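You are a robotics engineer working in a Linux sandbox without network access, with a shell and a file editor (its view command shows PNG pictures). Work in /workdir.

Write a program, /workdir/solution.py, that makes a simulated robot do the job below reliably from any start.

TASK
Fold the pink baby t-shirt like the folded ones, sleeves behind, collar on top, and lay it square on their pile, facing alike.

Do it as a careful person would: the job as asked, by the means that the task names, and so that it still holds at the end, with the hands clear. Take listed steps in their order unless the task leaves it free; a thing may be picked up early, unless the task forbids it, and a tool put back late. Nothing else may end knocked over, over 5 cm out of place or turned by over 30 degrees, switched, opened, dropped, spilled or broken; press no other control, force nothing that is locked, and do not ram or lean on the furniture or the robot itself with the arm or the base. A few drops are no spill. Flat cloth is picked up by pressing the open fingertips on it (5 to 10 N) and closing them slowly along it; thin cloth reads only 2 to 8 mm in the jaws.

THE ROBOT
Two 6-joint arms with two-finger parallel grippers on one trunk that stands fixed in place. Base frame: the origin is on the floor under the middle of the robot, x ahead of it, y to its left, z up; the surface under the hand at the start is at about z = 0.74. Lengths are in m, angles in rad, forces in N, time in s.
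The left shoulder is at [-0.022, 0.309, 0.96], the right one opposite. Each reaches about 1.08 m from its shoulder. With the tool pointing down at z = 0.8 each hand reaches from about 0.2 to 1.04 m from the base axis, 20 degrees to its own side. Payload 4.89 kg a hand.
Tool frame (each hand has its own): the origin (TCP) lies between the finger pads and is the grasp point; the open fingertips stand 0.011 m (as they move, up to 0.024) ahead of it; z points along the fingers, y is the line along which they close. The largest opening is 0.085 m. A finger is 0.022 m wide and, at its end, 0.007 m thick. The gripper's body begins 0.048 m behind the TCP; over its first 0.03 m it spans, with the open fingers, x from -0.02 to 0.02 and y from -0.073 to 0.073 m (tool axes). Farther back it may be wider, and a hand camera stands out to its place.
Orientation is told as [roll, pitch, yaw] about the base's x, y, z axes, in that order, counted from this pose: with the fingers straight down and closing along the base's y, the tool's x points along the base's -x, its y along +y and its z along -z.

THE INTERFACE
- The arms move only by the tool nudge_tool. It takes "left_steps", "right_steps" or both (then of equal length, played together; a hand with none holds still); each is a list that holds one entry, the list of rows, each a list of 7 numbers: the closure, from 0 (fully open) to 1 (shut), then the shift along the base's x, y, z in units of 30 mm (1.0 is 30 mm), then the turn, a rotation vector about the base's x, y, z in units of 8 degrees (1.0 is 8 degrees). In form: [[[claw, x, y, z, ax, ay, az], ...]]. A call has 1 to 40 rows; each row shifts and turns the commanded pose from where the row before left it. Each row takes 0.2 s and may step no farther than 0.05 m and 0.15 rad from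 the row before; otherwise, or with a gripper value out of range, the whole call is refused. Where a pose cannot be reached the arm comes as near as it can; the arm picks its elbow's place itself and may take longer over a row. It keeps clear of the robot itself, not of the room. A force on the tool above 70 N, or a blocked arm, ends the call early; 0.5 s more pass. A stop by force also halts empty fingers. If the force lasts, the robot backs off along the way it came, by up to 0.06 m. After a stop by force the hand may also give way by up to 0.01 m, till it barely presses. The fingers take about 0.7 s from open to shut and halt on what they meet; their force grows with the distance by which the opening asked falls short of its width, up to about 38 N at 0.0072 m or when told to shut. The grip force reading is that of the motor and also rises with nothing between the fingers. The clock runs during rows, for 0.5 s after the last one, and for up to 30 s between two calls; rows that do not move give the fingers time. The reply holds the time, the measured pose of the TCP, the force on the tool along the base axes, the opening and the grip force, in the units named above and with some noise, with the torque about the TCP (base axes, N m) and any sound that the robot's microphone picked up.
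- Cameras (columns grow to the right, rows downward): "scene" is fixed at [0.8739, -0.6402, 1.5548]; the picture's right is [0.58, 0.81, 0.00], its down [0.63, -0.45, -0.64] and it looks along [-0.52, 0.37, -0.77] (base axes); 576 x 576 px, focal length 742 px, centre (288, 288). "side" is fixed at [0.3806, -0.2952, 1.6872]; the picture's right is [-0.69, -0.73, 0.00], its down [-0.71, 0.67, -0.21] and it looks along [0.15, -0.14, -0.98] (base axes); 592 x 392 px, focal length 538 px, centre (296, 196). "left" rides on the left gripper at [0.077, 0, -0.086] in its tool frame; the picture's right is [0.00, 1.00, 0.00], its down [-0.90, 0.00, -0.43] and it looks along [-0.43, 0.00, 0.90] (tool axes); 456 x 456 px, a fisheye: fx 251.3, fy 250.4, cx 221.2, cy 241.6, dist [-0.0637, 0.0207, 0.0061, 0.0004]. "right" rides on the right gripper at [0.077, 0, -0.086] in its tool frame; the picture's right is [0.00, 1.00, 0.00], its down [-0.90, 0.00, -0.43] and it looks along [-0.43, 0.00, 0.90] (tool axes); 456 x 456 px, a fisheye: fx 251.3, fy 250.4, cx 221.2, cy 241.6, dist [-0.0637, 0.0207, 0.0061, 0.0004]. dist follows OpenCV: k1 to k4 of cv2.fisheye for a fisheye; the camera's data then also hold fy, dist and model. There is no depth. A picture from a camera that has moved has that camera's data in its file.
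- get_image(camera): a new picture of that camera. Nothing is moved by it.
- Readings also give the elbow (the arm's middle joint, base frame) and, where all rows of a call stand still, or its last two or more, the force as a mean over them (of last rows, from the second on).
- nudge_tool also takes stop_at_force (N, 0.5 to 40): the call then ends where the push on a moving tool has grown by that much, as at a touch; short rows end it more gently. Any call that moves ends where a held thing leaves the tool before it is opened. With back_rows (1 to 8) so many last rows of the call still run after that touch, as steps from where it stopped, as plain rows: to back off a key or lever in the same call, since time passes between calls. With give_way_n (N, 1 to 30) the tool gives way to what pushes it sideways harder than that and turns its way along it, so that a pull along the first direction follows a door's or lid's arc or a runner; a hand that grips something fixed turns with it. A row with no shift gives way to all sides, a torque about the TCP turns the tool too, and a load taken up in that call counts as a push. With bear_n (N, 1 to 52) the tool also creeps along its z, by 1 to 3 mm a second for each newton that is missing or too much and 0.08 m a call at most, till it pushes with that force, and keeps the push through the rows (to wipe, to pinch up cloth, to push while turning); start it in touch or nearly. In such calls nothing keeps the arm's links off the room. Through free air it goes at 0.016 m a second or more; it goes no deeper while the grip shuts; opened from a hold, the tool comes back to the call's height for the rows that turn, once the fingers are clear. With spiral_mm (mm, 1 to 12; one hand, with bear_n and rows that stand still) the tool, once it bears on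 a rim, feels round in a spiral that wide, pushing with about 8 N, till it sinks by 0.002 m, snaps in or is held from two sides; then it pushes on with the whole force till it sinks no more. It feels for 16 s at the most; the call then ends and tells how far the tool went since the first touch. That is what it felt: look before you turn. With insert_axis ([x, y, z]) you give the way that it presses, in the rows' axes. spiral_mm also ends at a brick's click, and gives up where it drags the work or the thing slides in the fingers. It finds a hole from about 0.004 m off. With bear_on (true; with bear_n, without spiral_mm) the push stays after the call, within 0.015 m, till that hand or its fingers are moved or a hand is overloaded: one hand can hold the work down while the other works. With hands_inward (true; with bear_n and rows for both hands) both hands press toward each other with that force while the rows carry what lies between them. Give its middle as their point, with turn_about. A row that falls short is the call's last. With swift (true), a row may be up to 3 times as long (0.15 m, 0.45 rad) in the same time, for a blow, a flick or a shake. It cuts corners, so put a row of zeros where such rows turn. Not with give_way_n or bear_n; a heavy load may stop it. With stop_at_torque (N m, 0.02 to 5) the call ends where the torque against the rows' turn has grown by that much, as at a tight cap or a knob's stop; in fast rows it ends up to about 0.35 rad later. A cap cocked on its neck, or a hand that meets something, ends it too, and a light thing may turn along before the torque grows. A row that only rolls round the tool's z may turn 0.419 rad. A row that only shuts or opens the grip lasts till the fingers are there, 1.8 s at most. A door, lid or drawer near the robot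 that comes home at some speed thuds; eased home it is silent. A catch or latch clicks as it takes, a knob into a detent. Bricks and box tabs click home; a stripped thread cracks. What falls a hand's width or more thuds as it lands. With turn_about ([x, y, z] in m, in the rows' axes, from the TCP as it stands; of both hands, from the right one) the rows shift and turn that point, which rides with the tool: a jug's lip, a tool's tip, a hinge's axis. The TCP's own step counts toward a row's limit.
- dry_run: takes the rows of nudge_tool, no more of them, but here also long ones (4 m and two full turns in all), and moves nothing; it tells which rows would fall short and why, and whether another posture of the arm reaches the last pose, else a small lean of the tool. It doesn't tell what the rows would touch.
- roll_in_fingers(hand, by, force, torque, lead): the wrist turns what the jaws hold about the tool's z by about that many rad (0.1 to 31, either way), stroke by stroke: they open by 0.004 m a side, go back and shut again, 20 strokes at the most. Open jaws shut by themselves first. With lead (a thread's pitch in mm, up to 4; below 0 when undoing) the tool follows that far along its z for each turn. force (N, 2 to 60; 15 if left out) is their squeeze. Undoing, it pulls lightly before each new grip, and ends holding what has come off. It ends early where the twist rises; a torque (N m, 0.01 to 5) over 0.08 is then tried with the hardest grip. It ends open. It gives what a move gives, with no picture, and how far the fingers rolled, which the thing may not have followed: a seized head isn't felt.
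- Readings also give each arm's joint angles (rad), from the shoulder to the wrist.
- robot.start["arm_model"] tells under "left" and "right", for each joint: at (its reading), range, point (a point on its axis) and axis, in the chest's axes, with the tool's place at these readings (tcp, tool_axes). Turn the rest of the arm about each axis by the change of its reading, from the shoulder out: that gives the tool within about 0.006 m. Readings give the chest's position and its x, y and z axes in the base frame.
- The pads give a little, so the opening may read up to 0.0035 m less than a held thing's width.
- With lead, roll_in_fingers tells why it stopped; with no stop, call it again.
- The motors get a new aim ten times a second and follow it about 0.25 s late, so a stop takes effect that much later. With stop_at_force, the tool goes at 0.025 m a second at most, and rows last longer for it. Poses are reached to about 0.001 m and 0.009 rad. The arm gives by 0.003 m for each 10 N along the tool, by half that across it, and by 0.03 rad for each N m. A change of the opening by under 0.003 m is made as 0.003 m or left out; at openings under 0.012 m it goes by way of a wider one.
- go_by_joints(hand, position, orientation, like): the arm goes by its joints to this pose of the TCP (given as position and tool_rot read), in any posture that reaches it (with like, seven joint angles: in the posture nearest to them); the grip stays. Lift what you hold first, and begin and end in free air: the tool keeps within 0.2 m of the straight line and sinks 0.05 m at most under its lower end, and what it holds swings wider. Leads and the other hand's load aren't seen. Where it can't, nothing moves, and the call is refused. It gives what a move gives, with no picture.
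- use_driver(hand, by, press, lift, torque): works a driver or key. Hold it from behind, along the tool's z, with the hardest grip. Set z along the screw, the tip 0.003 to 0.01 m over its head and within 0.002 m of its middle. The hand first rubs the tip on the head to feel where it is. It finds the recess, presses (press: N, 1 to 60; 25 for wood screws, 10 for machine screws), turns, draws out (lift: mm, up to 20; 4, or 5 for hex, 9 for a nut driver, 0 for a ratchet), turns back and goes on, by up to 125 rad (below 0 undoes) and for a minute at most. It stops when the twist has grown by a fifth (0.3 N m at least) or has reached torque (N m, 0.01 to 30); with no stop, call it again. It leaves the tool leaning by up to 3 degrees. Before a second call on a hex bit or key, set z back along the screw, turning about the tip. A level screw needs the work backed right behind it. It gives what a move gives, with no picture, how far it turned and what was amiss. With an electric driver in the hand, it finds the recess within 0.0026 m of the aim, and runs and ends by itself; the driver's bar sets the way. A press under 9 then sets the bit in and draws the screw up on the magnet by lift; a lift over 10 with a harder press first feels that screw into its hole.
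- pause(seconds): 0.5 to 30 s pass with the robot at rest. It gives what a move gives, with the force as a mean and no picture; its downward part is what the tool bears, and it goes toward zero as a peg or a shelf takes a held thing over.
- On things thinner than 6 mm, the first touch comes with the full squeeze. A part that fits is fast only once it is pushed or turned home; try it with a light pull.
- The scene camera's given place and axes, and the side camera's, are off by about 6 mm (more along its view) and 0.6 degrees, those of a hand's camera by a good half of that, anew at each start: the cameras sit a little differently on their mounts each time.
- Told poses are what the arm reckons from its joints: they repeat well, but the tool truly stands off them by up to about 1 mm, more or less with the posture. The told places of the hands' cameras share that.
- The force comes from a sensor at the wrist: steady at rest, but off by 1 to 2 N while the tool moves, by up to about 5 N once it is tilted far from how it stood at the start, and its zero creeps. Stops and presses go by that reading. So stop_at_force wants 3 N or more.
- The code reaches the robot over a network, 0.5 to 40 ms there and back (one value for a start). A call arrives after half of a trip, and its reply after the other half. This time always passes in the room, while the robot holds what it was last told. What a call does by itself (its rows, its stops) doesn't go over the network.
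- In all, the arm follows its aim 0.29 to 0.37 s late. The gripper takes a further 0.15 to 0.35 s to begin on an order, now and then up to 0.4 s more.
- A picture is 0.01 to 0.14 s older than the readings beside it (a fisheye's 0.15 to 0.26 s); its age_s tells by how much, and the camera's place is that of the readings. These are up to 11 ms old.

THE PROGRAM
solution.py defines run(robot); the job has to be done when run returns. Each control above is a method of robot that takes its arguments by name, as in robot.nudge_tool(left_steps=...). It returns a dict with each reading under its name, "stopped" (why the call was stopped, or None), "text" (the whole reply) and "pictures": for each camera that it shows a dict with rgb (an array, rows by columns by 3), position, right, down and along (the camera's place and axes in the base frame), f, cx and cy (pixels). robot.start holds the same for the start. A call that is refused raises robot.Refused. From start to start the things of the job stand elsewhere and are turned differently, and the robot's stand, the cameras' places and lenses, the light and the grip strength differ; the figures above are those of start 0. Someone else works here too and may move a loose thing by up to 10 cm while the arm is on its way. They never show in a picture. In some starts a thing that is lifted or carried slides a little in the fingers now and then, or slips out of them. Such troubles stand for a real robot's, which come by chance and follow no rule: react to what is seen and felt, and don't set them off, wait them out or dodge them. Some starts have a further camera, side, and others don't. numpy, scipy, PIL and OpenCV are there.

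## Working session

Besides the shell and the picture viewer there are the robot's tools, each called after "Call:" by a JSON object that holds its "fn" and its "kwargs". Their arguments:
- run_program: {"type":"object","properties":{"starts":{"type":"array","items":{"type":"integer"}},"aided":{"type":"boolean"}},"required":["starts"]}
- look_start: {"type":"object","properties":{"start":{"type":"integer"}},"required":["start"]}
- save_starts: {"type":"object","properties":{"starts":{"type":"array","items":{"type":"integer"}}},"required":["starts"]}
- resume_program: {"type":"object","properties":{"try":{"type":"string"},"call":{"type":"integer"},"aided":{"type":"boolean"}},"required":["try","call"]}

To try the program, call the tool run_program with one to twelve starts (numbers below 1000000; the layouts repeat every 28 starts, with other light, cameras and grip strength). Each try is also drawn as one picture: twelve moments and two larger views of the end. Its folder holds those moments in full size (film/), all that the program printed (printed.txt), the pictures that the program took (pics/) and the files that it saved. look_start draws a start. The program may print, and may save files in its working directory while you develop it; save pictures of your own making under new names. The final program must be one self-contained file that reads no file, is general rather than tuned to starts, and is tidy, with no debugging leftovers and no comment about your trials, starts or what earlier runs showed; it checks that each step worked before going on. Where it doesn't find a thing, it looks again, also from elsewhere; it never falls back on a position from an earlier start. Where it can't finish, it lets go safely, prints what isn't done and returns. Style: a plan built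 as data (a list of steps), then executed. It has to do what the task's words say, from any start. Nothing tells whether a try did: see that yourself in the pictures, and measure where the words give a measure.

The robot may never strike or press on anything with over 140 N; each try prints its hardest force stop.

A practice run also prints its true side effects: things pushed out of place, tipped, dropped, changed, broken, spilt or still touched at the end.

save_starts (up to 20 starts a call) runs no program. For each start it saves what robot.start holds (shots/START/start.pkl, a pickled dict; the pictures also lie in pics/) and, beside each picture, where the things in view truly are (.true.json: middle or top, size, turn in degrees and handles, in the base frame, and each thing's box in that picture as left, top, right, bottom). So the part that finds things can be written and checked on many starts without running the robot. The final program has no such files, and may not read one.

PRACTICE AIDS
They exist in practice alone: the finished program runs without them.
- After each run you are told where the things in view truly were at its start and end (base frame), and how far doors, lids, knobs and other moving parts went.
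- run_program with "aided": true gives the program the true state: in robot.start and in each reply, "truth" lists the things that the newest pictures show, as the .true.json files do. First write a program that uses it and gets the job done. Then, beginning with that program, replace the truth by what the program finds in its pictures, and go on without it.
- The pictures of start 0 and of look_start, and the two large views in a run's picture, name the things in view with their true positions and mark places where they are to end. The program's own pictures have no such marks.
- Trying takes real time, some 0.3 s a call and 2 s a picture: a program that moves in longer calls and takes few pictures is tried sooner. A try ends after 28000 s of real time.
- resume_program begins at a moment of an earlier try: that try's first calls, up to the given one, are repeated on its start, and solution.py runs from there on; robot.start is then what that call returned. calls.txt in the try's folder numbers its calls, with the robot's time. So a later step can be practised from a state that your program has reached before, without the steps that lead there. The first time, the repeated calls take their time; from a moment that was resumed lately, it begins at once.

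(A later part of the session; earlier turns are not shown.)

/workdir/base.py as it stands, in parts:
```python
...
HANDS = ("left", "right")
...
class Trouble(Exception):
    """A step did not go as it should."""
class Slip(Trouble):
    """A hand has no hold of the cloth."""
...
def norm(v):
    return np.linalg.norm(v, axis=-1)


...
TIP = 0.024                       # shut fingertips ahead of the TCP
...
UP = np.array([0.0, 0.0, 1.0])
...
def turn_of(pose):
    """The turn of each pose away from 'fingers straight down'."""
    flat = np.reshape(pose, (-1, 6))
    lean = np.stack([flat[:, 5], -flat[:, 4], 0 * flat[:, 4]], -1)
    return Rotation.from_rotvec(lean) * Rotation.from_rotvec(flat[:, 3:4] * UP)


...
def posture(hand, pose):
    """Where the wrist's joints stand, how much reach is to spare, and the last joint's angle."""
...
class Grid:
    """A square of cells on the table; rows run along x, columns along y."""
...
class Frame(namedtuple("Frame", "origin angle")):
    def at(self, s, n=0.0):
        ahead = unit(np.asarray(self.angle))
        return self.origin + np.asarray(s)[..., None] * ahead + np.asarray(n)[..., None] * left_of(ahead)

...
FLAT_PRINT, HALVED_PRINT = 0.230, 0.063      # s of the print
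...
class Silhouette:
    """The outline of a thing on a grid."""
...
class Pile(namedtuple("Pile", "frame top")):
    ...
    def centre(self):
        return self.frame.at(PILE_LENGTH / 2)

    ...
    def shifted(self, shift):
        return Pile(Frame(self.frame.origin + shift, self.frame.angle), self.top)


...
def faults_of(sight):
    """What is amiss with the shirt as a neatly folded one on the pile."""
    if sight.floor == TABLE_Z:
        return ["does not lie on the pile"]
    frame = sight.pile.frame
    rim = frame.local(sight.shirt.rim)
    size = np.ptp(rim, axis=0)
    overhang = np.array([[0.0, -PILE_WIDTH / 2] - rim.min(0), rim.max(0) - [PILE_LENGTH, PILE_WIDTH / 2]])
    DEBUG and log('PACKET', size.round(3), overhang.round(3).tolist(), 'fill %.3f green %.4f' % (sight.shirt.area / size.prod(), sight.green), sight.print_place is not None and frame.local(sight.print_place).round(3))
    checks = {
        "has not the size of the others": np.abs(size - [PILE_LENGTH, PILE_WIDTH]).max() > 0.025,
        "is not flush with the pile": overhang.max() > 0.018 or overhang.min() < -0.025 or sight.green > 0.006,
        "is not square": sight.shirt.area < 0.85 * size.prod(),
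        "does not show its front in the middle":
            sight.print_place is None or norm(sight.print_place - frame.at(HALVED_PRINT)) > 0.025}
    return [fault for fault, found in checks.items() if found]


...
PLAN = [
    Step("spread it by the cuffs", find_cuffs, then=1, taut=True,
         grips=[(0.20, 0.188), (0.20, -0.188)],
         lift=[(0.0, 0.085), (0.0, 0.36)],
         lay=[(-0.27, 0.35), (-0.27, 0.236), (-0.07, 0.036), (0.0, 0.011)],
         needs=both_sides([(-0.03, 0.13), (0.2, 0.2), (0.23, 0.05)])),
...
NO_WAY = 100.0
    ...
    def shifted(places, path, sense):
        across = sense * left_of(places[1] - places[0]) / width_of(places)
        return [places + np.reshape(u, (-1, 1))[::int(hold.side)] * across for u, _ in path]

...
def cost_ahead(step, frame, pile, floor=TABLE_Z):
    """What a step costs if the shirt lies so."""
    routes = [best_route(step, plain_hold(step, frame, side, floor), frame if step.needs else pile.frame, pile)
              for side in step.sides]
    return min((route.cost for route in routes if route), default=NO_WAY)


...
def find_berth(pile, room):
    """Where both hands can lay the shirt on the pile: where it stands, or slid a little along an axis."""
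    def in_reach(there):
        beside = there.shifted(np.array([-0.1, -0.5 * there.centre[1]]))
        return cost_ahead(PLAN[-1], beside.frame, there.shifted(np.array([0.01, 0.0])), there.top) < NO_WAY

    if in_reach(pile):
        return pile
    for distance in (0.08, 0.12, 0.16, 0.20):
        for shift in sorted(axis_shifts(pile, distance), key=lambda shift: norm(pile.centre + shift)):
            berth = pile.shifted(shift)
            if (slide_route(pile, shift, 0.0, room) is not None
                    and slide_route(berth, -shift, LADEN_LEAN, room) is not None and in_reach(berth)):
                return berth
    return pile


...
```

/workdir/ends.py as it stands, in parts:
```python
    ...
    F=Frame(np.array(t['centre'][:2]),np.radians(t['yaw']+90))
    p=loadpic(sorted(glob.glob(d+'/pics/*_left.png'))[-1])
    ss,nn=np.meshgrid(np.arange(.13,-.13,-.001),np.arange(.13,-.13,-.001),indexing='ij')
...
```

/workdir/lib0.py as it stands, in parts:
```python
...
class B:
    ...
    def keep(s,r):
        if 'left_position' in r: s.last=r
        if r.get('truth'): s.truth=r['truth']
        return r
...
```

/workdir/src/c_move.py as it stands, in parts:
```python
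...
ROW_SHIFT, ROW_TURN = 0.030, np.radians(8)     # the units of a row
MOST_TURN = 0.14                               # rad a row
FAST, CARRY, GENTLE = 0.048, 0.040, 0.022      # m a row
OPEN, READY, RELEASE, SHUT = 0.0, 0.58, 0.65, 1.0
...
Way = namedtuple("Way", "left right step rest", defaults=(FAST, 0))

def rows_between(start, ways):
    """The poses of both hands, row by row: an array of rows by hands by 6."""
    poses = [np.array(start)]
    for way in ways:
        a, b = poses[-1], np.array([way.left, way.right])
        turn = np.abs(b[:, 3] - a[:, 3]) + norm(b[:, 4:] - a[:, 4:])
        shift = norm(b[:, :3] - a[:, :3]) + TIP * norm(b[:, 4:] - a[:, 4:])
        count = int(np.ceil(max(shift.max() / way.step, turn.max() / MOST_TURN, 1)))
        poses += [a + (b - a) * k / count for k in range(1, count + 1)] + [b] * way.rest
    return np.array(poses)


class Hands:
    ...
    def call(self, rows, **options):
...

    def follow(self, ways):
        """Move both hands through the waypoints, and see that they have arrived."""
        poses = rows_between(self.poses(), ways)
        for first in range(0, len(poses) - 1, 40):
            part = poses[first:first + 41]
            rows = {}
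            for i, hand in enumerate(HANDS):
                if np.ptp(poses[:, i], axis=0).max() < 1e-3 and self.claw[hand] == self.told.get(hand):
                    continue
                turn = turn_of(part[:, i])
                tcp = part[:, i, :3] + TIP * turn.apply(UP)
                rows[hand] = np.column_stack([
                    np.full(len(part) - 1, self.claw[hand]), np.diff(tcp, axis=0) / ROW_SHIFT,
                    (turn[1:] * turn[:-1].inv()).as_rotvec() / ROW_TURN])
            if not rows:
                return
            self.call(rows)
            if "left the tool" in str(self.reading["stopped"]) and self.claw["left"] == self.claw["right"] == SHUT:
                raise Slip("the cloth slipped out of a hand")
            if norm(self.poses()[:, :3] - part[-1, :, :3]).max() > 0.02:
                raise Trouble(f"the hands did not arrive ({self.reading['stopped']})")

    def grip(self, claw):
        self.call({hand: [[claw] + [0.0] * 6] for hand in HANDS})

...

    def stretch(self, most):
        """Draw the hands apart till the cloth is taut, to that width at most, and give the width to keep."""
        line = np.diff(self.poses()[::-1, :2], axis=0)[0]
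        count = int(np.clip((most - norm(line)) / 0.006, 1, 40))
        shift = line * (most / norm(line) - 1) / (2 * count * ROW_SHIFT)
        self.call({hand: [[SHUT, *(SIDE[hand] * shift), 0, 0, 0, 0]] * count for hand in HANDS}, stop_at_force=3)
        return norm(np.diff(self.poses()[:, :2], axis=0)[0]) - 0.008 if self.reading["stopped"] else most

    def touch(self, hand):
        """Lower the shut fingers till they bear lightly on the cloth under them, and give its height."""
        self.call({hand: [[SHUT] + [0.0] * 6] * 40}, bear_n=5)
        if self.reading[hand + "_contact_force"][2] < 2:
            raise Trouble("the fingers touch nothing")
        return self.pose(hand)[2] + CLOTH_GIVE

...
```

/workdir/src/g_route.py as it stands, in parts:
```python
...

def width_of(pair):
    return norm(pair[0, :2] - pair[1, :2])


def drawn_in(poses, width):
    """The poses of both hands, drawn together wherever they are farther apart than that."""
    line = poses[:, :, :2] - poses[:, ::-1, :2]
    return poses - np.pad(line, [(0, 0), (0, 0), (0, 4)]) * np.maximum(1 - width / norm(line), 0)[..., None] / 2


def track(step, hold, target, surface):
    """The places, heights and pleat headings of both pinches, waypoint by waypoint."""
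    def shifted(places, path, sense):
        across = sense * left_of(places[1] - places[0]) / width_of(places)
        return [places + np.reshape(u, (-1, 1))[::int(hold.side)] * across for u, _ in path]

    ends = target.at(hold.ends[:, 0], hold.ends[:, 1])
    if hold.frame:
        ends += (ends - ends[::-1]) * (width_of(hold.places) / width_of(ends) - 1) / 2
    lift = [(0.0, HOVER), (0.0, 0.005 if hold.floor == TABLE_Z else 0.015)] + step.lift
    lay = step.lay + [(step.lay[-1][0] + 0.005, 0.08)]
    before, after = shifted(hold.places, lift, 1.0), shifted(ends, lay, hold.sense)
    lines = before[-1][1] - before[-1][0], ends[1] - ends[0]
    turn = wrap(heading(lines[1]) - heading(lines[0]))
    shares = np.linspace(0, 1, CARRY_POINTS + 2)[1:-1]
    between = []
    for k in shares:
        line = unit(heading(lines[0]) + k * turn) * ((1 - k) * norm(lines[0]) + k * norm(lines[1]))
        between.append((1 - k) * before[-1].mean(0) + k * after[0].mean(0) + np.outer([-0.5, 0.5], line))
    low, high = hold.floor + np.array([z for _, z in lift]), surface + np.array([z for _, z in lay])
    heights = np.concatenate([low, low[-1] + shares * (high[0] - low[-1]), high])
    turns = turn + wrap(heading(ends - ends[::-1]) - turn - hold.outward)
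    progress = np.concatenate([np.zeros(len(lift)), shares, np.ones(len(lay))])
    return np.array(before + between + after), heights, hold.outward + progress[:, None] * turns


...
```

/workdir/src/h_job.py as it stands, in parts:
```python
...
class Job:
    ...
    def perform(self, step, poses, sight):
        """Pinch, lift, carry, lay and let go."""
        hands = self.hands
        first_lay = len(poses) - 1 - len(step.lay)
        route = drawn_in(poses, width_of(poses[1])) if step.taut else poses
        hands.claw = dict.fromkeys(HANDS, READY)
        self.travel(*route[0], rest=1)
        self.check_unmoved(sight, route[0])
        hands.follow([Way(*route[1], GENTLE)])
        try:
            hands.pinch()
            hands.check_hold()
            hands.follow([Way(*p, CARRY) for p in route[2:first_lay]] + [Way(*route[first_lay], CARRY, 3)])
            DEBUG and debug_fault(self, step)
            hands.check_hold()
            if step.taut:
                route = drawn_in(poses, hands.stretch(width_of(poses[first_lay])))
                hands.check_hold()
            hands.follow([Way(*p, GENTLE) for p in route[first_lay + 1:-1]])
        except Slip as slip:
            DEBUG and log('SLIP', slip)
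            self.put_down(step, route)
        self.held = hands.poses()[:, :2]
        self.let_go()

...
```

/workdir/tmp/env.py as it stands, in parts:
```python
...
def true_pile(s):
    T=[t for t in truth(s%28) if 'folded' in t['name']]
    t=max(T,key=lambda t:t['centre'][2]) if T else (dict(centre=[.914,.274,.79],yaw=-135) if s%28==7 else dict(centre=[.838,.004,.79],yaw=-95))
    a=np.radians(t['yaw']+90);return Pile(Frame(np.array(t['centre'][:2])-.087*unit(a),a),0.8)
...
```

```bash
cd /workdir && python - <<'E'
p='src/g_route.py';s=open(p).read()
a=s.index('def drawn_in');b=s.index('def track')
s=s[:a]+'''def drawn_in(poses, width):
    """The poses of both hands, no farther apart than that; the hand with more reach to spare yields."""
    yields = np.argmax([posture(hand, poses[:, i]).spare.mean() for i, hand in enumerate(HANDS)])
    line = poses[:, yields, :2] - poses[:, 1 - yields, :2]
    poses = poses.copy()
    poses[:, yields, :2] -= line * np.maximum(1 - width / norm(line), 0)[:, None]
    return poses


'''+s[b:]
s=s.replace('''def width_of(pair):
    return norm(pair[0, :2] - pair[1, :2])


''','')
open(p,'w').write(s)
p='src/c_move.py';s=open(p).read()
a=s.index('    def follow(self');b=s.index('    def grip(')
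s=s[:a]+'''    def follow(self, ways, **options):
        """Move both hands through the waypoints, and see that they have arrived."""
        poses = rows_between(self.poses(), ways)
        for first in range(0, len(poses) - 1, 40):
            part = poses[first:first + 41]
            rows = {}
            for i, hand in enumerate(HANDS):
                if np.ptp(poses[:, i], axis=0).max() < 1e-3 and self.claw[hand] == self.told.get(hand):
                    continue
                turn = turn_of(part[:, i])
                tcp = part[:, i, :3] + TIP * turn.apply(UP)
                rows[hand] = np.column_stack([
                    np.full(len(part) - 1, self.claw[hand]), np.diff(tcp, axis=0) / ROW_SHIFT,
                    (turn[1:] * turn[:-1].inv()).as_rotvec() / ROW_TURN])
            if not rows:
                return
            self.call(rows, **options)
            if "left the tool" in str(self.reading["stopped"]) and self.claw["left"] == self.claw["right"] == SHUT:
                raise Slip("the cloth slipped out of a hand")
            if self.reading["stopped"] and "stop_at_force" in options:
                return
            if norm(self.poses()[:, :3] - part[-1, :, :3]).max() > 0.02:
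                raise Trouble(f"the hands did not arrive ({self.reading['stopped']})")

'''+s[b:]
a=s.index('    def stretch(self');b=s.index('    def touch(')
s=s[:a]+'''    def stretch(self, pair):
        """Draw the hands apart toward these poses till the cloth is taut, and give the width to keep."""
        self.follow([Way(*pair, CREEP)], stop_at_force=3)
        return width_of(self.poses()) - 0.008 if self.reading["stopped"] else width_of(pair)

'''+s[b:]
s=s.replace("FAST, CARRY, GENTLE = 0.048, 0.040, 0.022      # m a row","FAST, CARRY, GENTLE, CREEP = 0.048, 0.040, 0.022, 0.005      # m a row")
s=s.replace('''def rows_between(''','''def width_of(pair):
    return norm(pair[0, :2] - pair[1, :2])


def rows_between(''')
open(p,'w').write(s)
p='src/h_job.py';s=open(p).read()
s=s.replace("hands.stretch(width_of(poses[first_lay]))","hands.stretch(poses[first_lay])")
open(p,'w').write(s)
E
./mk.sh;cd tmp; python p6.py '03[46]_*' | cut -c1-190 | grep -v "ROUTE lay"
```

```text
== 034_start0 berth shift [0. 0.] 0.0s
ROUTE spread it by the cuffs: cost 0.61 pinch [[0.593, -0.292], [0.708, -0.445]] end [[0.653, -0.273], [0.75, -0.636]] lean pinch [0. 0.] max [19.  0.] end [3. 0.] gap 0.031
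ROUTE fold the lower half behind: cost 0.75 pinch [[0.584, -0.377], [0.691, -0.557]] end [[0.739, 0.044], [0.844, -0.138]] lean pinch [14.  0.] max [24. 33.] end [0. 0.] gap 0.064
  side holds 2
PACKET [0.182 0.171] [[0.011, 0.009], [-0.003, 0.002]] fill 0.902 green 0.0000 [ 0.065 -0.007]
   []
== 034_start11 berth shift [0. 0.] 0.0s
ROUTE spread it by the cuffs: cost 0.22 pinch [[0.693, -0.042], [0.792, -0.211]] end [[0.78, 0.109], [0.78, -0.267]] lean pinch [0. 0.] max [0. 0.] end [0. 0.] gap 0.072
ROUTE fold the lower half behind: cost 0.60 pinch [[0.717, 0.01], [0.714, -0.2]] end [[0.579, 0.004], [0.684, -0.178]] lean pinch [0. 0.] max [0. 0.] end [0. 0.] gap 0.064
  side holds 2
PACKET [0.18  0.165] [[0.008, 0.007], [-0.003, -0.001]] fill 0.925 green 0.0000 [ 0.061 -0.006]
   []
== 034_start14 berth shift [0. 0.] 0.0s
ROUTE spread it by the cuffs: cost 1.24 pinch [[0.649, -0.313], [0.779, -0.455]] end [[0.663, -0.268], [0.851, -0.594]] lean pinch [14.  0.] max [28.  0.] end [3. 0.] gap 0.033
ROUTE fold the lower half behind: cost 1.11 pinch [[0.659, -0.331], [0.652, -0.541]] end [[0.514, -0.316], [0.514, -0.526]] lean pinch [18.  0.] max [24.  0.] end [0. 0.] gap 0.045
  side holds 2
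PACKET [0.175 0.144] [[0.004, -0.004], [-0.004, -0.013]] fill 0.867 green 0.0000 [ 0.063 -0.015]
   []
== 034_start18 berth shift [0. 0.] 0.0s
ROUTE spread it by the cuffs: cost 1.59 pinch [[0.665, -0.369], [0.804, -0.505]] end [[0.674, -0.137], [0.94, -0.402]] lean pinch [36.  0.] max [42.  0.] end [11.  0.] gap 0.037
ROUTE fold the lower half behind: cost 0.78 pinch [[0.688, -0.259], [0.793, -0.441]] end [[0.579, -0.236], [0.684, -0.418]] lean pinch [7. 0.] max [19.  0.] end [0. 0.] gap 0.064
  side holds 2
PACKET [0.179 0.146] [[-0.002, 0.003], [0.006, -0.017]] fill 0.899 green 0.0004 [ 0.078 -0.022]
   ['does not show its front in the middle']
== 034_start2 berth shift [0. 0.] 0.0s
ROUTE spread it by the cuffs: cost 0.22 pinch [[0.53, -0.122], [0.711, -0.199]] end [[0.613, 0.087], [0.71, -0.276]] lean pinch [ 0. 11.] max [ 0. 11.] end [ 0. 11.] gap 0.047
ROUTE fold the lower half behind: cost 0.62 pinch [[0.561, -0.011], [0.619, -0.213]] end [[0.454, 0.124], [0.454, -0.086]] lean pinch [0. 0.] max [0. 0.] end [0. 0.] gap 0.064
  side holds 2
PACKET [0.185 0.158] [[0.008, -0.008], [0.002, 0.006]] fill 0.910 green 0.0000 [0.066 0.005]
   []
== 034_start4 berth shift [0. 0.] 0.0s
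ROUTE spread it by the cuffs: cost 0.73 pinch [[0.544, -0.363], [0.699, -0.477]] end [[0.673, -0.253], [0.77, -0.616]] lean pinch [11. 11.] max [24. 11.] end [ 3. 11.] gap 0.065
ROUTE fold the lower half behind: cost 1.18 pinch [[0.603, -0.356], [0.714, -0.535]] end [[0.474, -0.176], [0.474, -0.386]] lean pinch [11.  0.] max [19.  0.] end [0. 0.] gap 0.064
  side holds 2
PACKET [0.179 0.156] [[0.005, 0.001], [-0.001, -0.006]] fill 0.911 green 0.0000 [ 0.071 -0.009]
   []
== 036_start20 berth shift [-0.029 -0.075] 0.2s
ROUTE spread it by the cuffs: cost 0.36 pinch [[0.716, -0.037], [0.884, -0.134]] end [[0.82, 0.069], [0.82, -0.307]] lean pinch [0. 0.] max [ 5. 14.] end [0. 0.] gap 0.037
ROUTE fold the lower half behind: cost 1.02 pinch [[0.741, -0.02], [0.847, -0.202]] end [[0.789, -0.041], [0.641, -0.189]] lean pinch [0. 0.] max [38.  0.] end [0. 0.] gap 0.064
  side holds 2
== 036_start22 berth shift [-0.092 -0.131] 0.3s
ROUTE spread it by the cuffs: cost 0.26 pinch [[0.69, 0.0], [0.857, -0.094]] end [[0.8, 0.169], [0.8, -0.207]] lean pinch [0. 0.] max [ 0. 14.] end [0. 0.] gap 0.040
ROUTE fold the lower half behind: cost 0.71 pinch [[0.713, 0.091], [0.711, -0.119]] end [[0.794, -0.009], [0.612, -0.114]] lean pinch [0. 0.] max [33.  0.] end [0. 0.] gap 0.059
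  side holds 2
== 036_start23 berth shift [-0.014 -0.079] 0.1s
ROUTE spread it by the cuffs: cost 0.24 pinch [[0.696, 0.112], [0.81, -0.042]] end [[0.8, 0.169], [0.8, -0.207]] lean pinch [0. 0.] max [0. 9.] end [0. 0.] gap 0.068
ROUTE fold the lower half behind: cost 1.37 pinch [[0.735, 0.128], [0.738, -0.082]] end [[0.574, 0.144], [0.574, -0.066]] lean pinch [0. 0.] max [0. 0.] end [0. 0.] gap 0.064
== 036_start25 berth shift [0. 0.] 0.1s
ROUTE spread it by the cuffs: cost 0.58 pinch [[0.703, -0.279], [0.855, -0.402]] end [[0.674, -0.077], [0.94, -0.342]] lean pinch [18.  0.] max [28.  0.] end [0. 0.] gap 0.051
ROUTE fold the lower half behind: cost 2.00 pinch [[0.684, -0.253], [0.834, -0.399]] end [[0.683, -0.179], [0.578, -0.361]] lean pinch [5. 0.] max [38.  0.] end [0. 0.] gap 0.053
  side holds 2
PACKET [0.175 0.155] [[0.012, -0.01], [-0.012, 0.005]] fill 0.934 green 0.0000 [0.056 0.006]
   []
== 036_start26 berth shift [0. 0.] 0.0s
ROUTE spread it by the cuffs: cost 0.12 pinch [[0.584, -0.059], [0.711, -0.206]] end [[0.68, 0.109], [0.68, -0.267]] lean pinch [0. 0.] max [0. 0.] end [0. 0.] gap 0.070
ROUTE fold the lower half behind: cost 0.57 pinch [[0.61, 0.011], [0.609, -0.199]] end [[0.537, 0.075], [0.483, -0.128]] lean pinch [0. 0.] max [0. 0.] end [0. 0.] gap 0.064
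  side holds 2
PACKET [0.179 0.166] [[0.01, -0.002], [-0.006, 0.009]] fill 0.945 green 0.0000 [0.052 0.008]
   []
== 036_start7 berth shift [-0.113 -0.113] 0.1s
ROUTE spread it by the cuffs: cost 0.18 pinch [[0.773, 0.068], [0.811, -0.125]] end [[0.643, 0.132], [0.831, -0.194]] lean pinch [0. 0.] max [0. 5.] end [0. 0.] gap 0.072
ROUTE fold the lower half behind: cost 0.75 pinch [[0.624, 0.017], [0.726, -0.167]] end [[0.796, -0.024], [0.593, -0.078]] lean pinch [0. 0.] max [28.  0.] end [0. 0.] gap 0.039
  side holds 2
```

```bash
cd /workdir && python - <<'E'
p='src/g_route.py';s=open(p).read()
s=s.replace('''    def in_reach(there):
        beside = there.shifted(np.array([-0.1, -0.5 * there.centre[1]]))
        return cost_ahead(PLAN[-1], beside.frame, there.shifted(np.array([0.01, 0.0])), there.top) < NO_WAY

    if in_reach(pile):
''','''    def cost(there):
        beside = there.shifted(np.array([-0.1, -0.5 * there.centre[1]]))
        return cost_ahead(PLAN[-1], beside.frame, there.shifted(np.array([0.01, 0.0])), there.top)

    if cost(pile) < NO_WAY:
''')
s=s.replace("is not None and in_reach(berth)):","is not None and cost(berth) < 0.5 + 2 * distance):")
open(p,'w').write(s)
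p='src/e_shape.py';s=open(p).read()
s=s.replace("frame.at(HALVED_PRINT)) > 0.025}","frame.at(HALVED_PRINT)) > 0.03}")
open(p,'w').write(s)
p='ends.py';s=open(p).read()
s=s.replace("sorted(glob.glob(d+'/pics/*_left.png'))[-1]","sorted(glob.glob(d+'/pics/*_left.png')+glob.glob(d+'/pics/*_right.png'))[-1]")
open(p,'w').write(s)
E
./mk.sh;cd tmp; python p6.py '036_start[27]*' | cut -c1-190 | grep -E "==|lower"; python - <<'E'
from env import *
room=Silhouette(np.pad(np.ones((200,300),bool),((60,60),(10,10))),Grid((0.75,0),.8,.005))
print([(s,(find_berth(true_pile(s),room).centre-true_pile(s).centre).round(2).tolist()) for s in range(28) if norm(find_berth(true_pile(s),room).centre-true_pile(s).centre)>0])
E
cd ..; cp base.py solution.py
```

```text
== 036_start20 berth shift [-0.057 -0.149] 0.4s
ROUTE fold the lower half behind: cost 1.67 pinch [[0.741, -0.02], [0.847, -0.202]] end [[0.894, -0.084], [0.684, -0.084]] lean pinch [ 0. 11.] max [52. 11.] end [17. 11.] gap 0.023
== 036_start22 berth shift [-0.092 -0.131] 0.3s
ROUTE fold the lower half behind: cost 0.71 pinch [[0.713, 0.091], [0.711, -0.119]] end [[0.794, -0.009], [0.612, -0.114]] lean pinch [0. 0.] max [33.  0.] end [0. 0.] gap 0.059
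== 036_start23 berth shift [0. 0.] 0.3s
ROUTE fold the lower half behind: cost 100.05 pinch [[0.735, 0.128], [0.738, -0.082]] end [[0.574, 0.084], [0.574, -0.126]] lean pinch [0. 0.] max [0. 0.] end [0. 0.] gap 0.064
== 036_start25 berth shift [0. 0.] 0.1s
ROUTE fold the lower half behind: cost 2.00 pinch [[0.684, -0.253], [0.834, -0.399]] end [[0.683, -0.179], [0.578, -0.361]] lean pinch [5. 0.] max [38.  0.] end [0. 0.] gap 0.053
== 036_start26 berth shift [0. 0.] 0.0s
ROUTE fold the lower half behind: cost 0.57 pinch [[0.61, 0.011], [0.609, -0.199]] end [[0.537, 0.075], [0.483, -0.128]] lean pinch [0. 0.] max [0. 0.] end [0. 0.] gap 0.064
== 036_start7 berth shift [-0.113 -0.113] 0.1s
ROUTE fold the lower half behind: cost 0.75 pinch [[0.624, 0.017], [0.726, -0.167]] end [[0.796, -0.024], [0.593, -0.078]] lean pinch [0. 0.] max [28.  0.] end [0. 0.] gap 0.039
[(7, [-0.11, -0.11]), (20, [-0.15, 0.06]), (22, [-0.09, -0.13])]
```

Call:
{"fn": "run_program", "kwargs": {"starts": [35,48,50,51,29,31,33,36,37,41,49,52]}}

```text
start 35: the program ran to its end; ended at 186 s after 67 calls; force stops 0; side effects: none; picture: runs/038_start35/film.png
truly, at the start (base frame, m): pink baby t-shirt middle [0.805, -0.015, 0.76], its own corners (two of the hem, then the upper outer ends) [[0.73, -0.02, 0.741], [0.758, -0.077, 0.744], [0.797, -0.127, 0.741], [0.782, 0.086, 0.743]], the middle of its top edge [0.826, -0.04, 0.741], 27% lying open; folded baby t-shirt middle [0.914, 0.274, 0.79], turned -135.0 degrees; folded baby t-shirt middle [0.911, 0.266, 0.77], turned -134.0 degrees; folded baby t-shirt middle [0.917, 0.267, 0.75], turned -136.0 degrees
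truly, at the end (base frame, m): pink baby t-shirt middle [0.901, 0.264, 0.813], its own corners (two of the hem, then the upper outer ends) [[0.959, 0.221, 0.802], [0.927, 0.183, 0.803], [0.933, 0.284, 0.812], [0.918, 0.232, 0.802]], the middle of its top edge [0.946, 0.188, 0.805], 30% lying open
truly, parts that move: white shipping carton right bottom flap turns from 90 (shut) to 0 (open) degrees: -0 at the start, -0 to -0 on the way, -0 at the end; white shipping carton back bottom flap turns from 90 (shut) to 0 (open) degrees: 0 at the start, 0 to 0 on the way, 0 at the end; white shipping carton back wall turns from 90 (shut) to 0 (open) degrees: 178 at the start, 178 to 178 on the way, 178 at the end; white shipping carton back top flap turns from 90 (shut) to 0 (open) degrees: 0 at the start, 0 to 0 on the way, 0 at the end
Not done: with the pile back in its place, the shirt is not flush with the pile.

start 48: the program ran to its end; ended at 193 s after 67 calls; force stops 0; side effects: none; picture: runs/038_start48/film.png
truly, at the start (base frame, m): pink baby t-shirt middle [0.804, -0.064, 0.76], its own corners (two of the hem, then the upper outer ends) [[0.758, -0.124, 0.741], [0.82, -0.14, 0.744], [0.883, -0.143, 0.741], [0.712, -0.015, 0.743]], the middle of its top edge [0.836, -0.065, 0.741], 28% lying open; folded baby t-shirt middle [0.845, 0.216, 0.79], turned -111.0 degrees; folded baby t-shirt middle [0.843, 0.2, 0.77], turned -110.0 degrees; folded baby t-shirt middle [0.85, 0.206, 0.75], turned -113.0 degrees
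truly, at the end (base frame, m): pink baby t-shirt middle [0.831, 0.203, 0.814], its own corners (two of the hem, then the upper outer ends) [[0.877, 0.189, 0.805], [0.875, 0.147, 0.81], [0.866, 0.216, 0.811], [0.84, 0.159, 0.801]], the middle of its top edge [0.922, 0.165, 0.802], 31% lying open

start 50: the program ran to its end; ended at 191 s after 67 calls; force stops 0; side effects: none; picture: runs/038_start50/film.png
truly, at the start (base frame, m): pink baby t-shirt middle [0.775, -0.029, 0.76], its own corners (two of the hem, then the upper outer ends) [[0.73, -0.089, 0.741], [0.792, -0.104, 0.744], [0.855, -0.106, 0.741], [0.682, 0.019, 0.743]], the middle of its top edge [0.807, -0.028, 0.741], 28% lying open; folded baby t-shirt middle [0.872, 0.314, 0.79], turned -125.0 degrees; folded baby t-shirt middle [0.868, 0.307, 0.77], turned -124.0 degrees; folded baby t-shirt middle [0.876, 0.31, 0.75], turned -126.0 degrees
truly, at the end (base frame, m): pink baby t-shirt middle [0.854, 0.295, 0.813], its own corners (two of the hem, then the upper outer ends) [[0.913, 0.263, 0.802], [0.899, 0.224, 0.802], [0.883, 0.317, 0.81], [0.855, 0.264, 0.801]], the middle of its top edge [0.917, 0.236, 0.807], 29% lying open
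Not done: with the pile back in its place, the shirt is not flush with the pile.

start 51: the program ran to its end; ended at 982 s after 326 calls; force stops 0; side effects: none; picture: runs/038_start51/film.png
truly, at the start (base frame, m): pink baby t-shirt middle [0.759, 0.056, 0.76], its own corners (two of the hem, then the upper outer ends) [[0.693, 0.02, 0.741], [0.743, -0.019, 0.744], [0.8, -0.047, 0.741], [0.693, 0.138, 0.743]], the middle of its top edge [0.788, 0.043, 0.741], 28% lying open; folded baby t-shirt middle [0.815, 0.355, 0.79], turned -100.0 degrees
truly, at the end (base frame, m): pink baby t-shirt middle [0.774, -0.02, 0.746], its own corners (two of the hem, then the upper outer ends) [[0.805, 0.18, 0.75], [0.624, 0.103, 0.742], [0.616, -0.152, 0.742], [0.958, -0.05, 0.748]], the middle of its top edge [0.822, -0.156, 0.742], 85% lying open
Not done: the shirt does not lie on the pile.

start 29: the program ran to its end; ended at 159 s after 59 calls; force stops 0; side effects: none; picture: runs/038_start29/film.png
truly, at the start (base frame, m): pink baby t-shirt middle [0.79, -0.241, 0.76], its own corners (two of the hem, then the upper outer ends) [[0.745, -0.302, 0.741], [0.807, -0.317, 0.744], [0.871, -0.318, 0.741], [0.697, -0.194, 0.743]], the middle of its top edge [0.822, -0.241, 0.741], 28% lying open; folded baby t-shirt middle [0.751, 0.026, 0.79], turned -123.0 degrees; folded baby t-shirt middle [0.747, 0.017, 0.77], turned -122.0 degrees; folded baby t-shirt middle [0.755, 0.021, 0.75], turned -124.0 degrees; red tape gun middle [0.739, 0.314, 0.769], turned 10.0 degrees
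truly, at the end (base frame, m): pink baby t-shirt middle [0.74, 0.035, 0.815], its own corners (two of the hem, then the upper outer ends) [[0.789, 0.01, 0.809], [0.78, -0.015, 0.805], [0.765, 0.036, 0.82], [0.734, -0.008, 0.801]], the middle of its top edge [0.82, -0.02, 0.802], 29% lying open; white shipping carton right bottom flap middle [0.638, 0.52, 0.744], turned to -0.0 degrees (shut 90.0, open 0.0); white shipping carton back bottom flap middle [0.634, 0.55, 0.75], turned to 0.0 degrees (shut 90.0, open 0.0)
truly, parts that move: white shipping carton right bottom flap turns from 90 (shut) to 0 (open) degrees: -0 at the start, -0 to -0 on the way, -0 at the end; white shipping carton back bottom flap turns from 90 (shut) to 0 (open) degrees: 0 at the start, 0 to 0 on the way, 0 at the end

start 31: the program ran to its end; ended at 160 s after 59 calls; force stops 0; side effects: none; picture: runs/038_start31/film.png
truly, at the start (base frame, m): pink baby t-shirt middle [0.614, -0.329, 0.76], its own corners (two of the hem, then the upper outer ends) [[0.575, -0.394, 0.741], [0.637, -0.403, 0.744], [0.701, -0.399, 0.741], [0.517, -0.29, 0.743]], the middle of its top edge [0.646, -0.326, 0.741], 28% lying open; folded baby t-shirt middle [0.769, 0.029, 0.79], turned -94.0 degrees
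truly, at the end (base frame, m): pink baby t-shirt middle [0.748, 0.027, 0.812], its own corners (two of the hem, then the upper outer ends) [[0.846, 0.065, 0.802], [0.828, 0.0, 0.802], [0.75, 0.046, 0.801], [0.744, 0.012, 0.815]], the middle of its top edge [0.828, 0.025, 0.807], 29% lying open; white shipping carton back bottom flap middle [0.534, 0.5, 0.75], turned to 0.0 degrees (shut 90.0, open 0.0); white shipping carton right bottom flap middle [0.538, 0.47, 0.744], turned to -0.0 degrees (shut 90.0, open 0.0); white shipping carton right wall middle [0.62, 0.47, 0.744], turned to 2.0 degrees (shut 90.0, open 0.0); white shipping carton back wall middle [0.62, 0.5, 0.75], turned to 178.0 degrees (shut 90.0, open 0.0); red tape gun middle [0.639, 0.264, 0.769], turned 10.0 degrees; white shipping carton right top flap middle [0.702, 0.47, 0.744], turned to -0.0 degrees (shut 90.0, open 0.0); white shipping carton back top flap middle [0.705, 0.5, 0.75], turned to 0.0 degrees (shut 90.0, open 0.0)
truly, parts that move: white shipping carton right top flap turns from 90 (shut) to 0 (open) degrees: -0 at the start, -0 to -0 on the way, -0 at the end; white shipping carton back bottom flap turns from 90 (shut) to 0 (open) degrees: 0 at the start, 0 to 0 on the way, 0 at the end; white shipping carton right bottom flap turns from 90 (shut) to 0 (open) degrees: -0 at the start, -0 to -0 on the way, -0 at the end; white shipping carton right wall turns from 90 (shut) to 0 (open) degrees: 2 at the start, 2 to 2 on the way, 2 at the end; white shipping carton back wall turns from 90 (shut) to 0 (open) degrees: 178 at the start, 178 to 178 on the way, 178 at the end; white shipping carton back top flap turns from 90 (shut) to 0 (open) degrees: 0 at the start, 0 to 0 on the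 way, 0 at the end; white shipping carton left bottom flap turns from 90 (shut) to 0 (open) degrees: 0 at the start, 0 to 0 on the way, 0 at the end; white shipping carton front bottom flap turns from 90 (shut) to 0 (open) degrees: 0 at the start, 0 to 0 on the way, 0 at the end

start 33: the program ran to its end; ended at 158 s after 59 calls; force stops 0; side effects: none; picture: runs/038_start33/film.png
truly, at the start (base frame, m): pink baby t-shirt middle [0.616, -0.253, 0.76], its own corners (two of the hem, then the upper outer ends) [[0.573, -0.314, 0.741], [0.635, -0.328, 0.744], [0.699, -0.328, 0.741], [0.522, -0.208, 0.743]], the middle of its top edge [0.648, -0.252, 0.741], 28% lying open; folded baby t-shirt middle [0.655, -0.021, 0.79], turned -87.0 degrees; folded baby t-shirt middle [0.659, -0.026, 0.77], turned -86.0 degrees; folded baby t-shirt middle [0.664, -0.021, 0.75], turned -89.0 degrees
truly, at the end (base frame, m): pink baby t-shirt middle [0.654, -0.029, 0.815], its own corners (two of the hem, then the upper outer ends) [[0.734, -0.003, 0.802], [0.713, -0.036, 0.802], [0.655, 0.0, 0.801], [0.674, -0.059, 0.814]], the middle of its top edge [0.741, -0.028, 0.804], 28% lying open; white shipping carton back bottom flap middle [0.485, 0.5, 0.75], turned to 0.0 degrees (shut 90.0, open 0.0); white shipping carton right bottom flap middle [0.488, 0.47, 0.744], turned to -0.0 degrees (shut 90.0, open 0.0); white shipping carton right wall middle [0.57, 0.47, 0.744], turned to 2.0 degrees (shut 90.0, open 0.0); white shipping carton back wall middle [0.57, 0.5, 0.75], turned to 178.0 degrees (shut 90.0, open 0.0); red tape gun middle [0.589, 0.264, 0.769], turned 10.0 degrees; white shipping carton back top flap middle [0.655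, 0.5, 0.75], turned to 0.0 degrees (shut 90.0, open 0.0); white shipping carton left wall middle [0.57, 0.67, 0.747], turned to 2.0 degrees (shut 90.0, open 0.0)
truly, parts that move: white shipping carton back bottom flap turns from 90 (shut) to 0 (open) degrees: 0 at the start, 0 to 0 on the way, 0 at the end; white shipping carton right bottom flap turns from 90 (shut) to 0 (open) degrees: -0 at the start, -0 to -0 on the way, -0 at the end; white shipping carton right wall turns from 90 (shut) to 0 (open) degrees: 2 at the start, 2 to 2 on the way, 2 at the end; white shipping carton back wall turns from 90 (shut) to 0 (open) degrees: 178 at the start, 178 to 178 on the way, 178 at the end; white shipping carton front bottom flap turns from 90 (shut) to 0 (open) degrees: 0 at the start, 0 to 0 on the way, 0 at the end; white shipping carton back top flap turns from 90 (shut) to 0 (open) degrees: 0 at the start, 0 to 0 on the way, 0 at the end; white shipping carton left bottom flap turns from 90 (shut) to 0 (open) degrees: 0 at the start, 0 to 0 on the way, 0 at the end; white shipping carton left wall turns from 90 (shut) to 0 (open) degrees: 2 at the start, 2 to 2 on the way, 2 at the end

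start 36: the program ran to its end; ended at 156 s after 59 calls; force stops 0; side effects: none; picture: runs/038_start36/film.png
truly, at the start (base frame, m): pink baby t-shirt middle [0.687, -0.181, 0.76], its own corners (two of the hem, then the upper outer ends) [[0.642, -0.241, 0.741], [0.703, -0.257, 0.744], [0.767, -0.259, 0.741], [0.594, -0.133, 0.743]], the middle of its top edge [0.719, -0.181, 0.741], 28% lying open; folded baby t-shirt middle [0.749, 0.04, 0.79], turned -67.0 degrees; folded baby t-shirt middle [0.753, 0.038, 0.77], turned -66.0 degrees; folded baby t-shirt middle [0.756, 0.047, 0.75], turned -69.0 degrees
truly, at the end (base frame, m): pink baby t-shirt middle [0.743, 0.038, 0.814], its own corners (two of the hem, then the upper outer ends) [[0.804, 0.104, 0.802], [0.797, 0.051, 0.802], [0.739, 0.06, 0.801], [0.766, 0.017, 0.816]], the middle of its top edge [0.824, 0.076, 0.803], 28% lying open; white shipping carton right bottom flap middle [0.538, 0.57, 0.744], turned to -0.0 degrees (shut 90.0, open 0.0); white shipping carton back bottom flap middle [0.534, 0.6, 0.75], turned to 0.0 degrees (shut 90.0, open 0.0); red tape gun middle [0.639, 0.364, 0.769], turned 10.0 degrees; white shipping carton right wall middle [0.62, 0.57, 0.744], turned to 2.0 degrees (shut 90.0, open 0.0); white shipping carton back wall middle [0.62, 0.6, 0.75], turned to 178.0 degrees (shut 90.0, open 0.0)
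truly, parts that move: white shipping carton right bottom flap turns from 90 (shut) to 0 (open) degrees: -0 at the start, -0 to -0 on the way, -0 at the end; white shipping carton back bottom flap turns from 90 (shut) to 0 (open) degrees: 0 at the start, 0 to 0 on the way, 0 at the end; white shipping carton right wall turns from 90 (shut) to 0 (open) degrees: 2 at the start, 2 to 2 on the way, 2 at the end; white shipping carton back wall turns from 90 (shut) to 0 (open) degrees: 178 at the start, 178 to 178 on the way, 178 at the end

start 37: the program ran to its end; ended at 148 s after 59 calls; force stops 0; side effects: none; picture: runs/038_start37/film.png
truly, at the start (base frame, m): pink baby t-shirt middle [0.643, -0.045, 0.76], its own corners (two of the hem, then the upper outer ends) [[0.583, -0.09, 0.741], [0.638, -0.122, 0.744], [0.699, -0.141, 0.741], [0.566, 0.027, 0.743]], the middle of its top edge [0.674, -0.053, 0.741], 28% lying open; folded baby t-shirt middle [0.739, 0.24, 0.79], turned -67.0 degrees; folded baby t-shirt middle [0.743, 0.237, 0.77], turned -66.0 degrees; folded baby t-shirt middle [0.746, 0.246, 0.75], turned -68.0 degrees
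truly, at the end (base frame, m): pink baby t-shirt middle [0.726, 0.235, 0.814], its own corners (two of the hem, then the upper outer ends) [[0.792, 0.294, 0.802], [0.785, 0.244, 0.802], [0.732, 0.276, 0.801], [0.736, 0.221, 0.81]], the middle of its top edge [0.806, 0.27, 0.807], 28% lying open; red tape gun middle [0.639, 0.514, 0.769], turned 10.0 degrees
truly, parts that move: white shipping carton back top flap turns from 90 (shut) to 0 (open) degrees: 0 at the start, 0 to 0 on the way, 0 at the end

start 41: the program ran to its end; ended at 206 s after 71 calls; force stops 0; side effects: none; picture: runs/038_start41/film.png
truly, at the start (base frame, m): pink baby t-shirt middle [0.726, -0.335, 0.76], its own corners (two of the hem, then the upper outer ends) [[0.7, -0.406, 0.741], [0.764, -0.403, 0.744], [0.825, -0.387, 0.741], [0.624, -0.316, 0.743]], the middle of its top edge [0.757, -0.326, 0.741], 28% lying open; folded baby t-shirt middle [0.628, -0.042, 0.79], turned -87.0 degrees; folded baby t-shirt middle [0.632, -0.047, 0.77], turned -86.0 degrees; folded baby t-shirt middle [0.637, -0.042, 0.75], turned -88.0 degrees; red tape gun middle [0.689, 0.214, 0.769], turned 10.0 degrees
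truly, at the end (base frame, m): pink baby t-shirt middle [0.617, -0.042, 0.817], its own corners (two of the hem, then the upper outer ends) [[0.691, -0.017, 0.806], [0.675, -0.033, 0.802], [0.624, -0.006, 0.801], [0.633, -0.071, 0.817]], the middle of its top edge [0.697, -0.048, 0.807], 26% lying open; white shipping carton back bottom flap middle [0.584, 0.45, 0.75], turned to 0.0 degrees (shut 90.0, open 0.0); white shipping carton right bottom flap middle [0.588, 0.42, 0.744], turned to -0.0 degrees (shut 90.0, open 0.0); white shipping carton front bottom flap middle [0.584, 0.59, 0.741], turned to 0.0 degrees (shut 90.0, open 0.0); white shipping carton back wall middle [0.67, 0.45, 0.75], turned to 178.0 degrees (shut 90.0, open 0.0); white shipping carton right wall middle [0.67, 0.42, 0.744], turned to 2.0 degrees (shut 90.0, open 0.0); white shipping carton left bottom flap middle [0.588, 0.62, 0.747], turned to 0.0 degrees (shut 90.0, open 0.0)
truly, parts that move: white shipping carton back bottom flap turns from 90 (shut) to 0 (open) degrees: 0 at the start, 0 to 0 on the way, 0 at the end; white shipping carton right bottom flap turns from 90 (shut) to 0 (open) degrees: -0 at the start, -0 to -0 on the way, -0 at the end; white shipping carton front bottom flap turns from 90 (shut) to 0 (open) degrees: 0 at the start, 0 to 0 on the way, 0 at the end; white shipping carton back wall turns from 90 (shut) to 0 (open) degrees: 178 at the start, 178 to 178 on the way, 178 at the end; white shipping carton right wall turns from 90 (shut) to 0 (open) degrees: 2 at the start, 2 to 2 on the way, 2 at the end; white shipping carton left bottom flap turns from 90 (shut) to 0 (open) degrees: 0 at the start, 0 to 0 on the way, 0 at the end; white shipping carton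 right top flap turns from 90 (shut) to 0 (open) degrees: -0 at the start, -0 to -0 on the way, -0 at the end; white shipping carton back top flap turns from 90 (shut) to 0 (open) degrees: 0 at the start, 0 to 0 on the way, 0 at the end

start 49: the program ran to its end; ended at 151 s after 59 calls; force stops 0; side effects: none; picture: runs/038_start49/film.png
truly, at the start (base frame, m): pink baby t-shirt middle [0.763, -0.355, 0.76], its own corners (two of the hem, then the upper outer ends) [[0.716, -0.414, 0.741], [0.777, -0.431, 0.744], [0.841, -0.435, 0.741], [0.672, -0.305, 0.743]], the middle of its top edge [0.795, -0.356, 0.741], 28% lying open; folded baby t-shirt middle [0.76, -0.039, 0.79], turned -85.0 degrees; folded baby t-shirt middle [0.764, -0.043, 0.77], turned -84.0 degrees; folded baby t-shirt middle [0.769, -0.038, 0.75], turned -86.0 degrees; red tape gun middle [0.689, 0.264, 0.769], turned 10.0 degrees
truly, at the end (base frame, m): pink baby t-shirt middle [0.749, -0.034, 0.815], its own corners (two of the hem, then the upper outer ends) [[0.822, 0.007, 0.802], [0.821, -0.038, 0.802], [0.751, -0.001, 0.801], [0.751, -0.053, 0.809]], the middle of its top edge [0.834, -0.032, 0.806], 28% lying open; white shipping carton back bottom flap middle [0.584, 0.5, 0.75], turned to 0.0 degrees (shut 90.0, open 0.0); white shipping carton right bottom flap middle [0.588, 0.47, 0.744], turned to -0.0 degrees (shut 90.0, open 0.0); white shipping carton right wall middle [0.67, 0.47, 0.744], turned to 2.0 degrees (shut 90.0, open 0.0); white shipping carton back wall middle [0.67, 0.5, 0.75], turned to 178.0 degrees (shut 90.0, open 0.0); red tape gun middle [0.689, 0.264, 0.769], turned 10.0 degrees
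truly, parts that move: white shipping carton back bottom flap turns from 90 (shut) to 0 (open) degrees: 0 at the start, 0 to 0 on the way, 0 at the end; white shipping carton right bottom flap turns from 90 (shut) to 0 (open) degrees: -0 at the start, -0 to -0 on the way, -0 at the end; white shipping carton right wall turns from 90 (shut) to 0 (open) degrees: 2 at the start, 2 to 2 on the way, 2 at the end; white shipping carton back wall turns from 90 (shut) to 0 (open) degrees: 178 at the start, 178 to 178 on the way, 178 at the end; white shipping carton front bottom flap turns from 90 (shut) to 0 (open) degrees: 0 at the start, 0 to 0 on the way, 0 at the end; white shipping carton left bottom flap turns from 90 (shut) to 0 (open) degrees: 0 at the start, 0 to 0 on the way, 0 at the end

start 52: the program ran to its end; ended at 149 s after 59 calls; force stops 0; side effects: none; picture: runs/038_start52/film.png
truly, at the start (base frame, m): pink baby t-shirt middle [0.583, -0.098, 0.76], its own corners (two of the hem, then the upper outer ends) [[0.522, -0.141, 0.741], [0.576, -0.175, 0.744], [0.636, -0.196, 0.741], [0.509, -0.024, 0.743]], the middle of its top edge [0.614, -0.107, 0.741], 28% lying open; folded baby t-shirt middle [0.488, 0.168, 0.79], turned -106.0 degrees; folded baby t-shirt middle [0.487, 0.152, 0.77], turned -105.0 degrees; folded baby t-shirt middle [0.494, 0.156, 0.75], turned -107.0 degrees
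truly, at the end (base frame, m): pink baby t-shirt middle [0.477, 0.174, 0.812], its own corners (two of the hem, then the upper outer ends) [[0.558, 0.171, 0.802], [0.554, 0.128, 0.802], [0.491, 0.205, 0.809], [0.483, 0.155, 0.801]], the middle of its top edge [0.552, 0.138, 0.818], 30% lying open; red tape gun middle [0.539, 0.514, 0.769], turned 10.0 degrees; folded baby t-shirt middle [0.487, 0.168, 0.79], turned -106.0 degrees; folded baby t-shirt middle [0.487, 0.151, 0.77], turned -105.0 degrees; folded baby t-shirt middle [0.493, 0.156, 0.75], turned -107.0 degrees; white shipping carton right bottom flap middle [0.438, 0.72, 0.744], turned to -0.0 degrees (shut 90.0, open 0.0)
truly, parts that move: white shipping carton right bottom flap turns from 90 (shut) to 0 (open) degrees: -0 at the start, -0 to -0 on the way, -0 at the end
```

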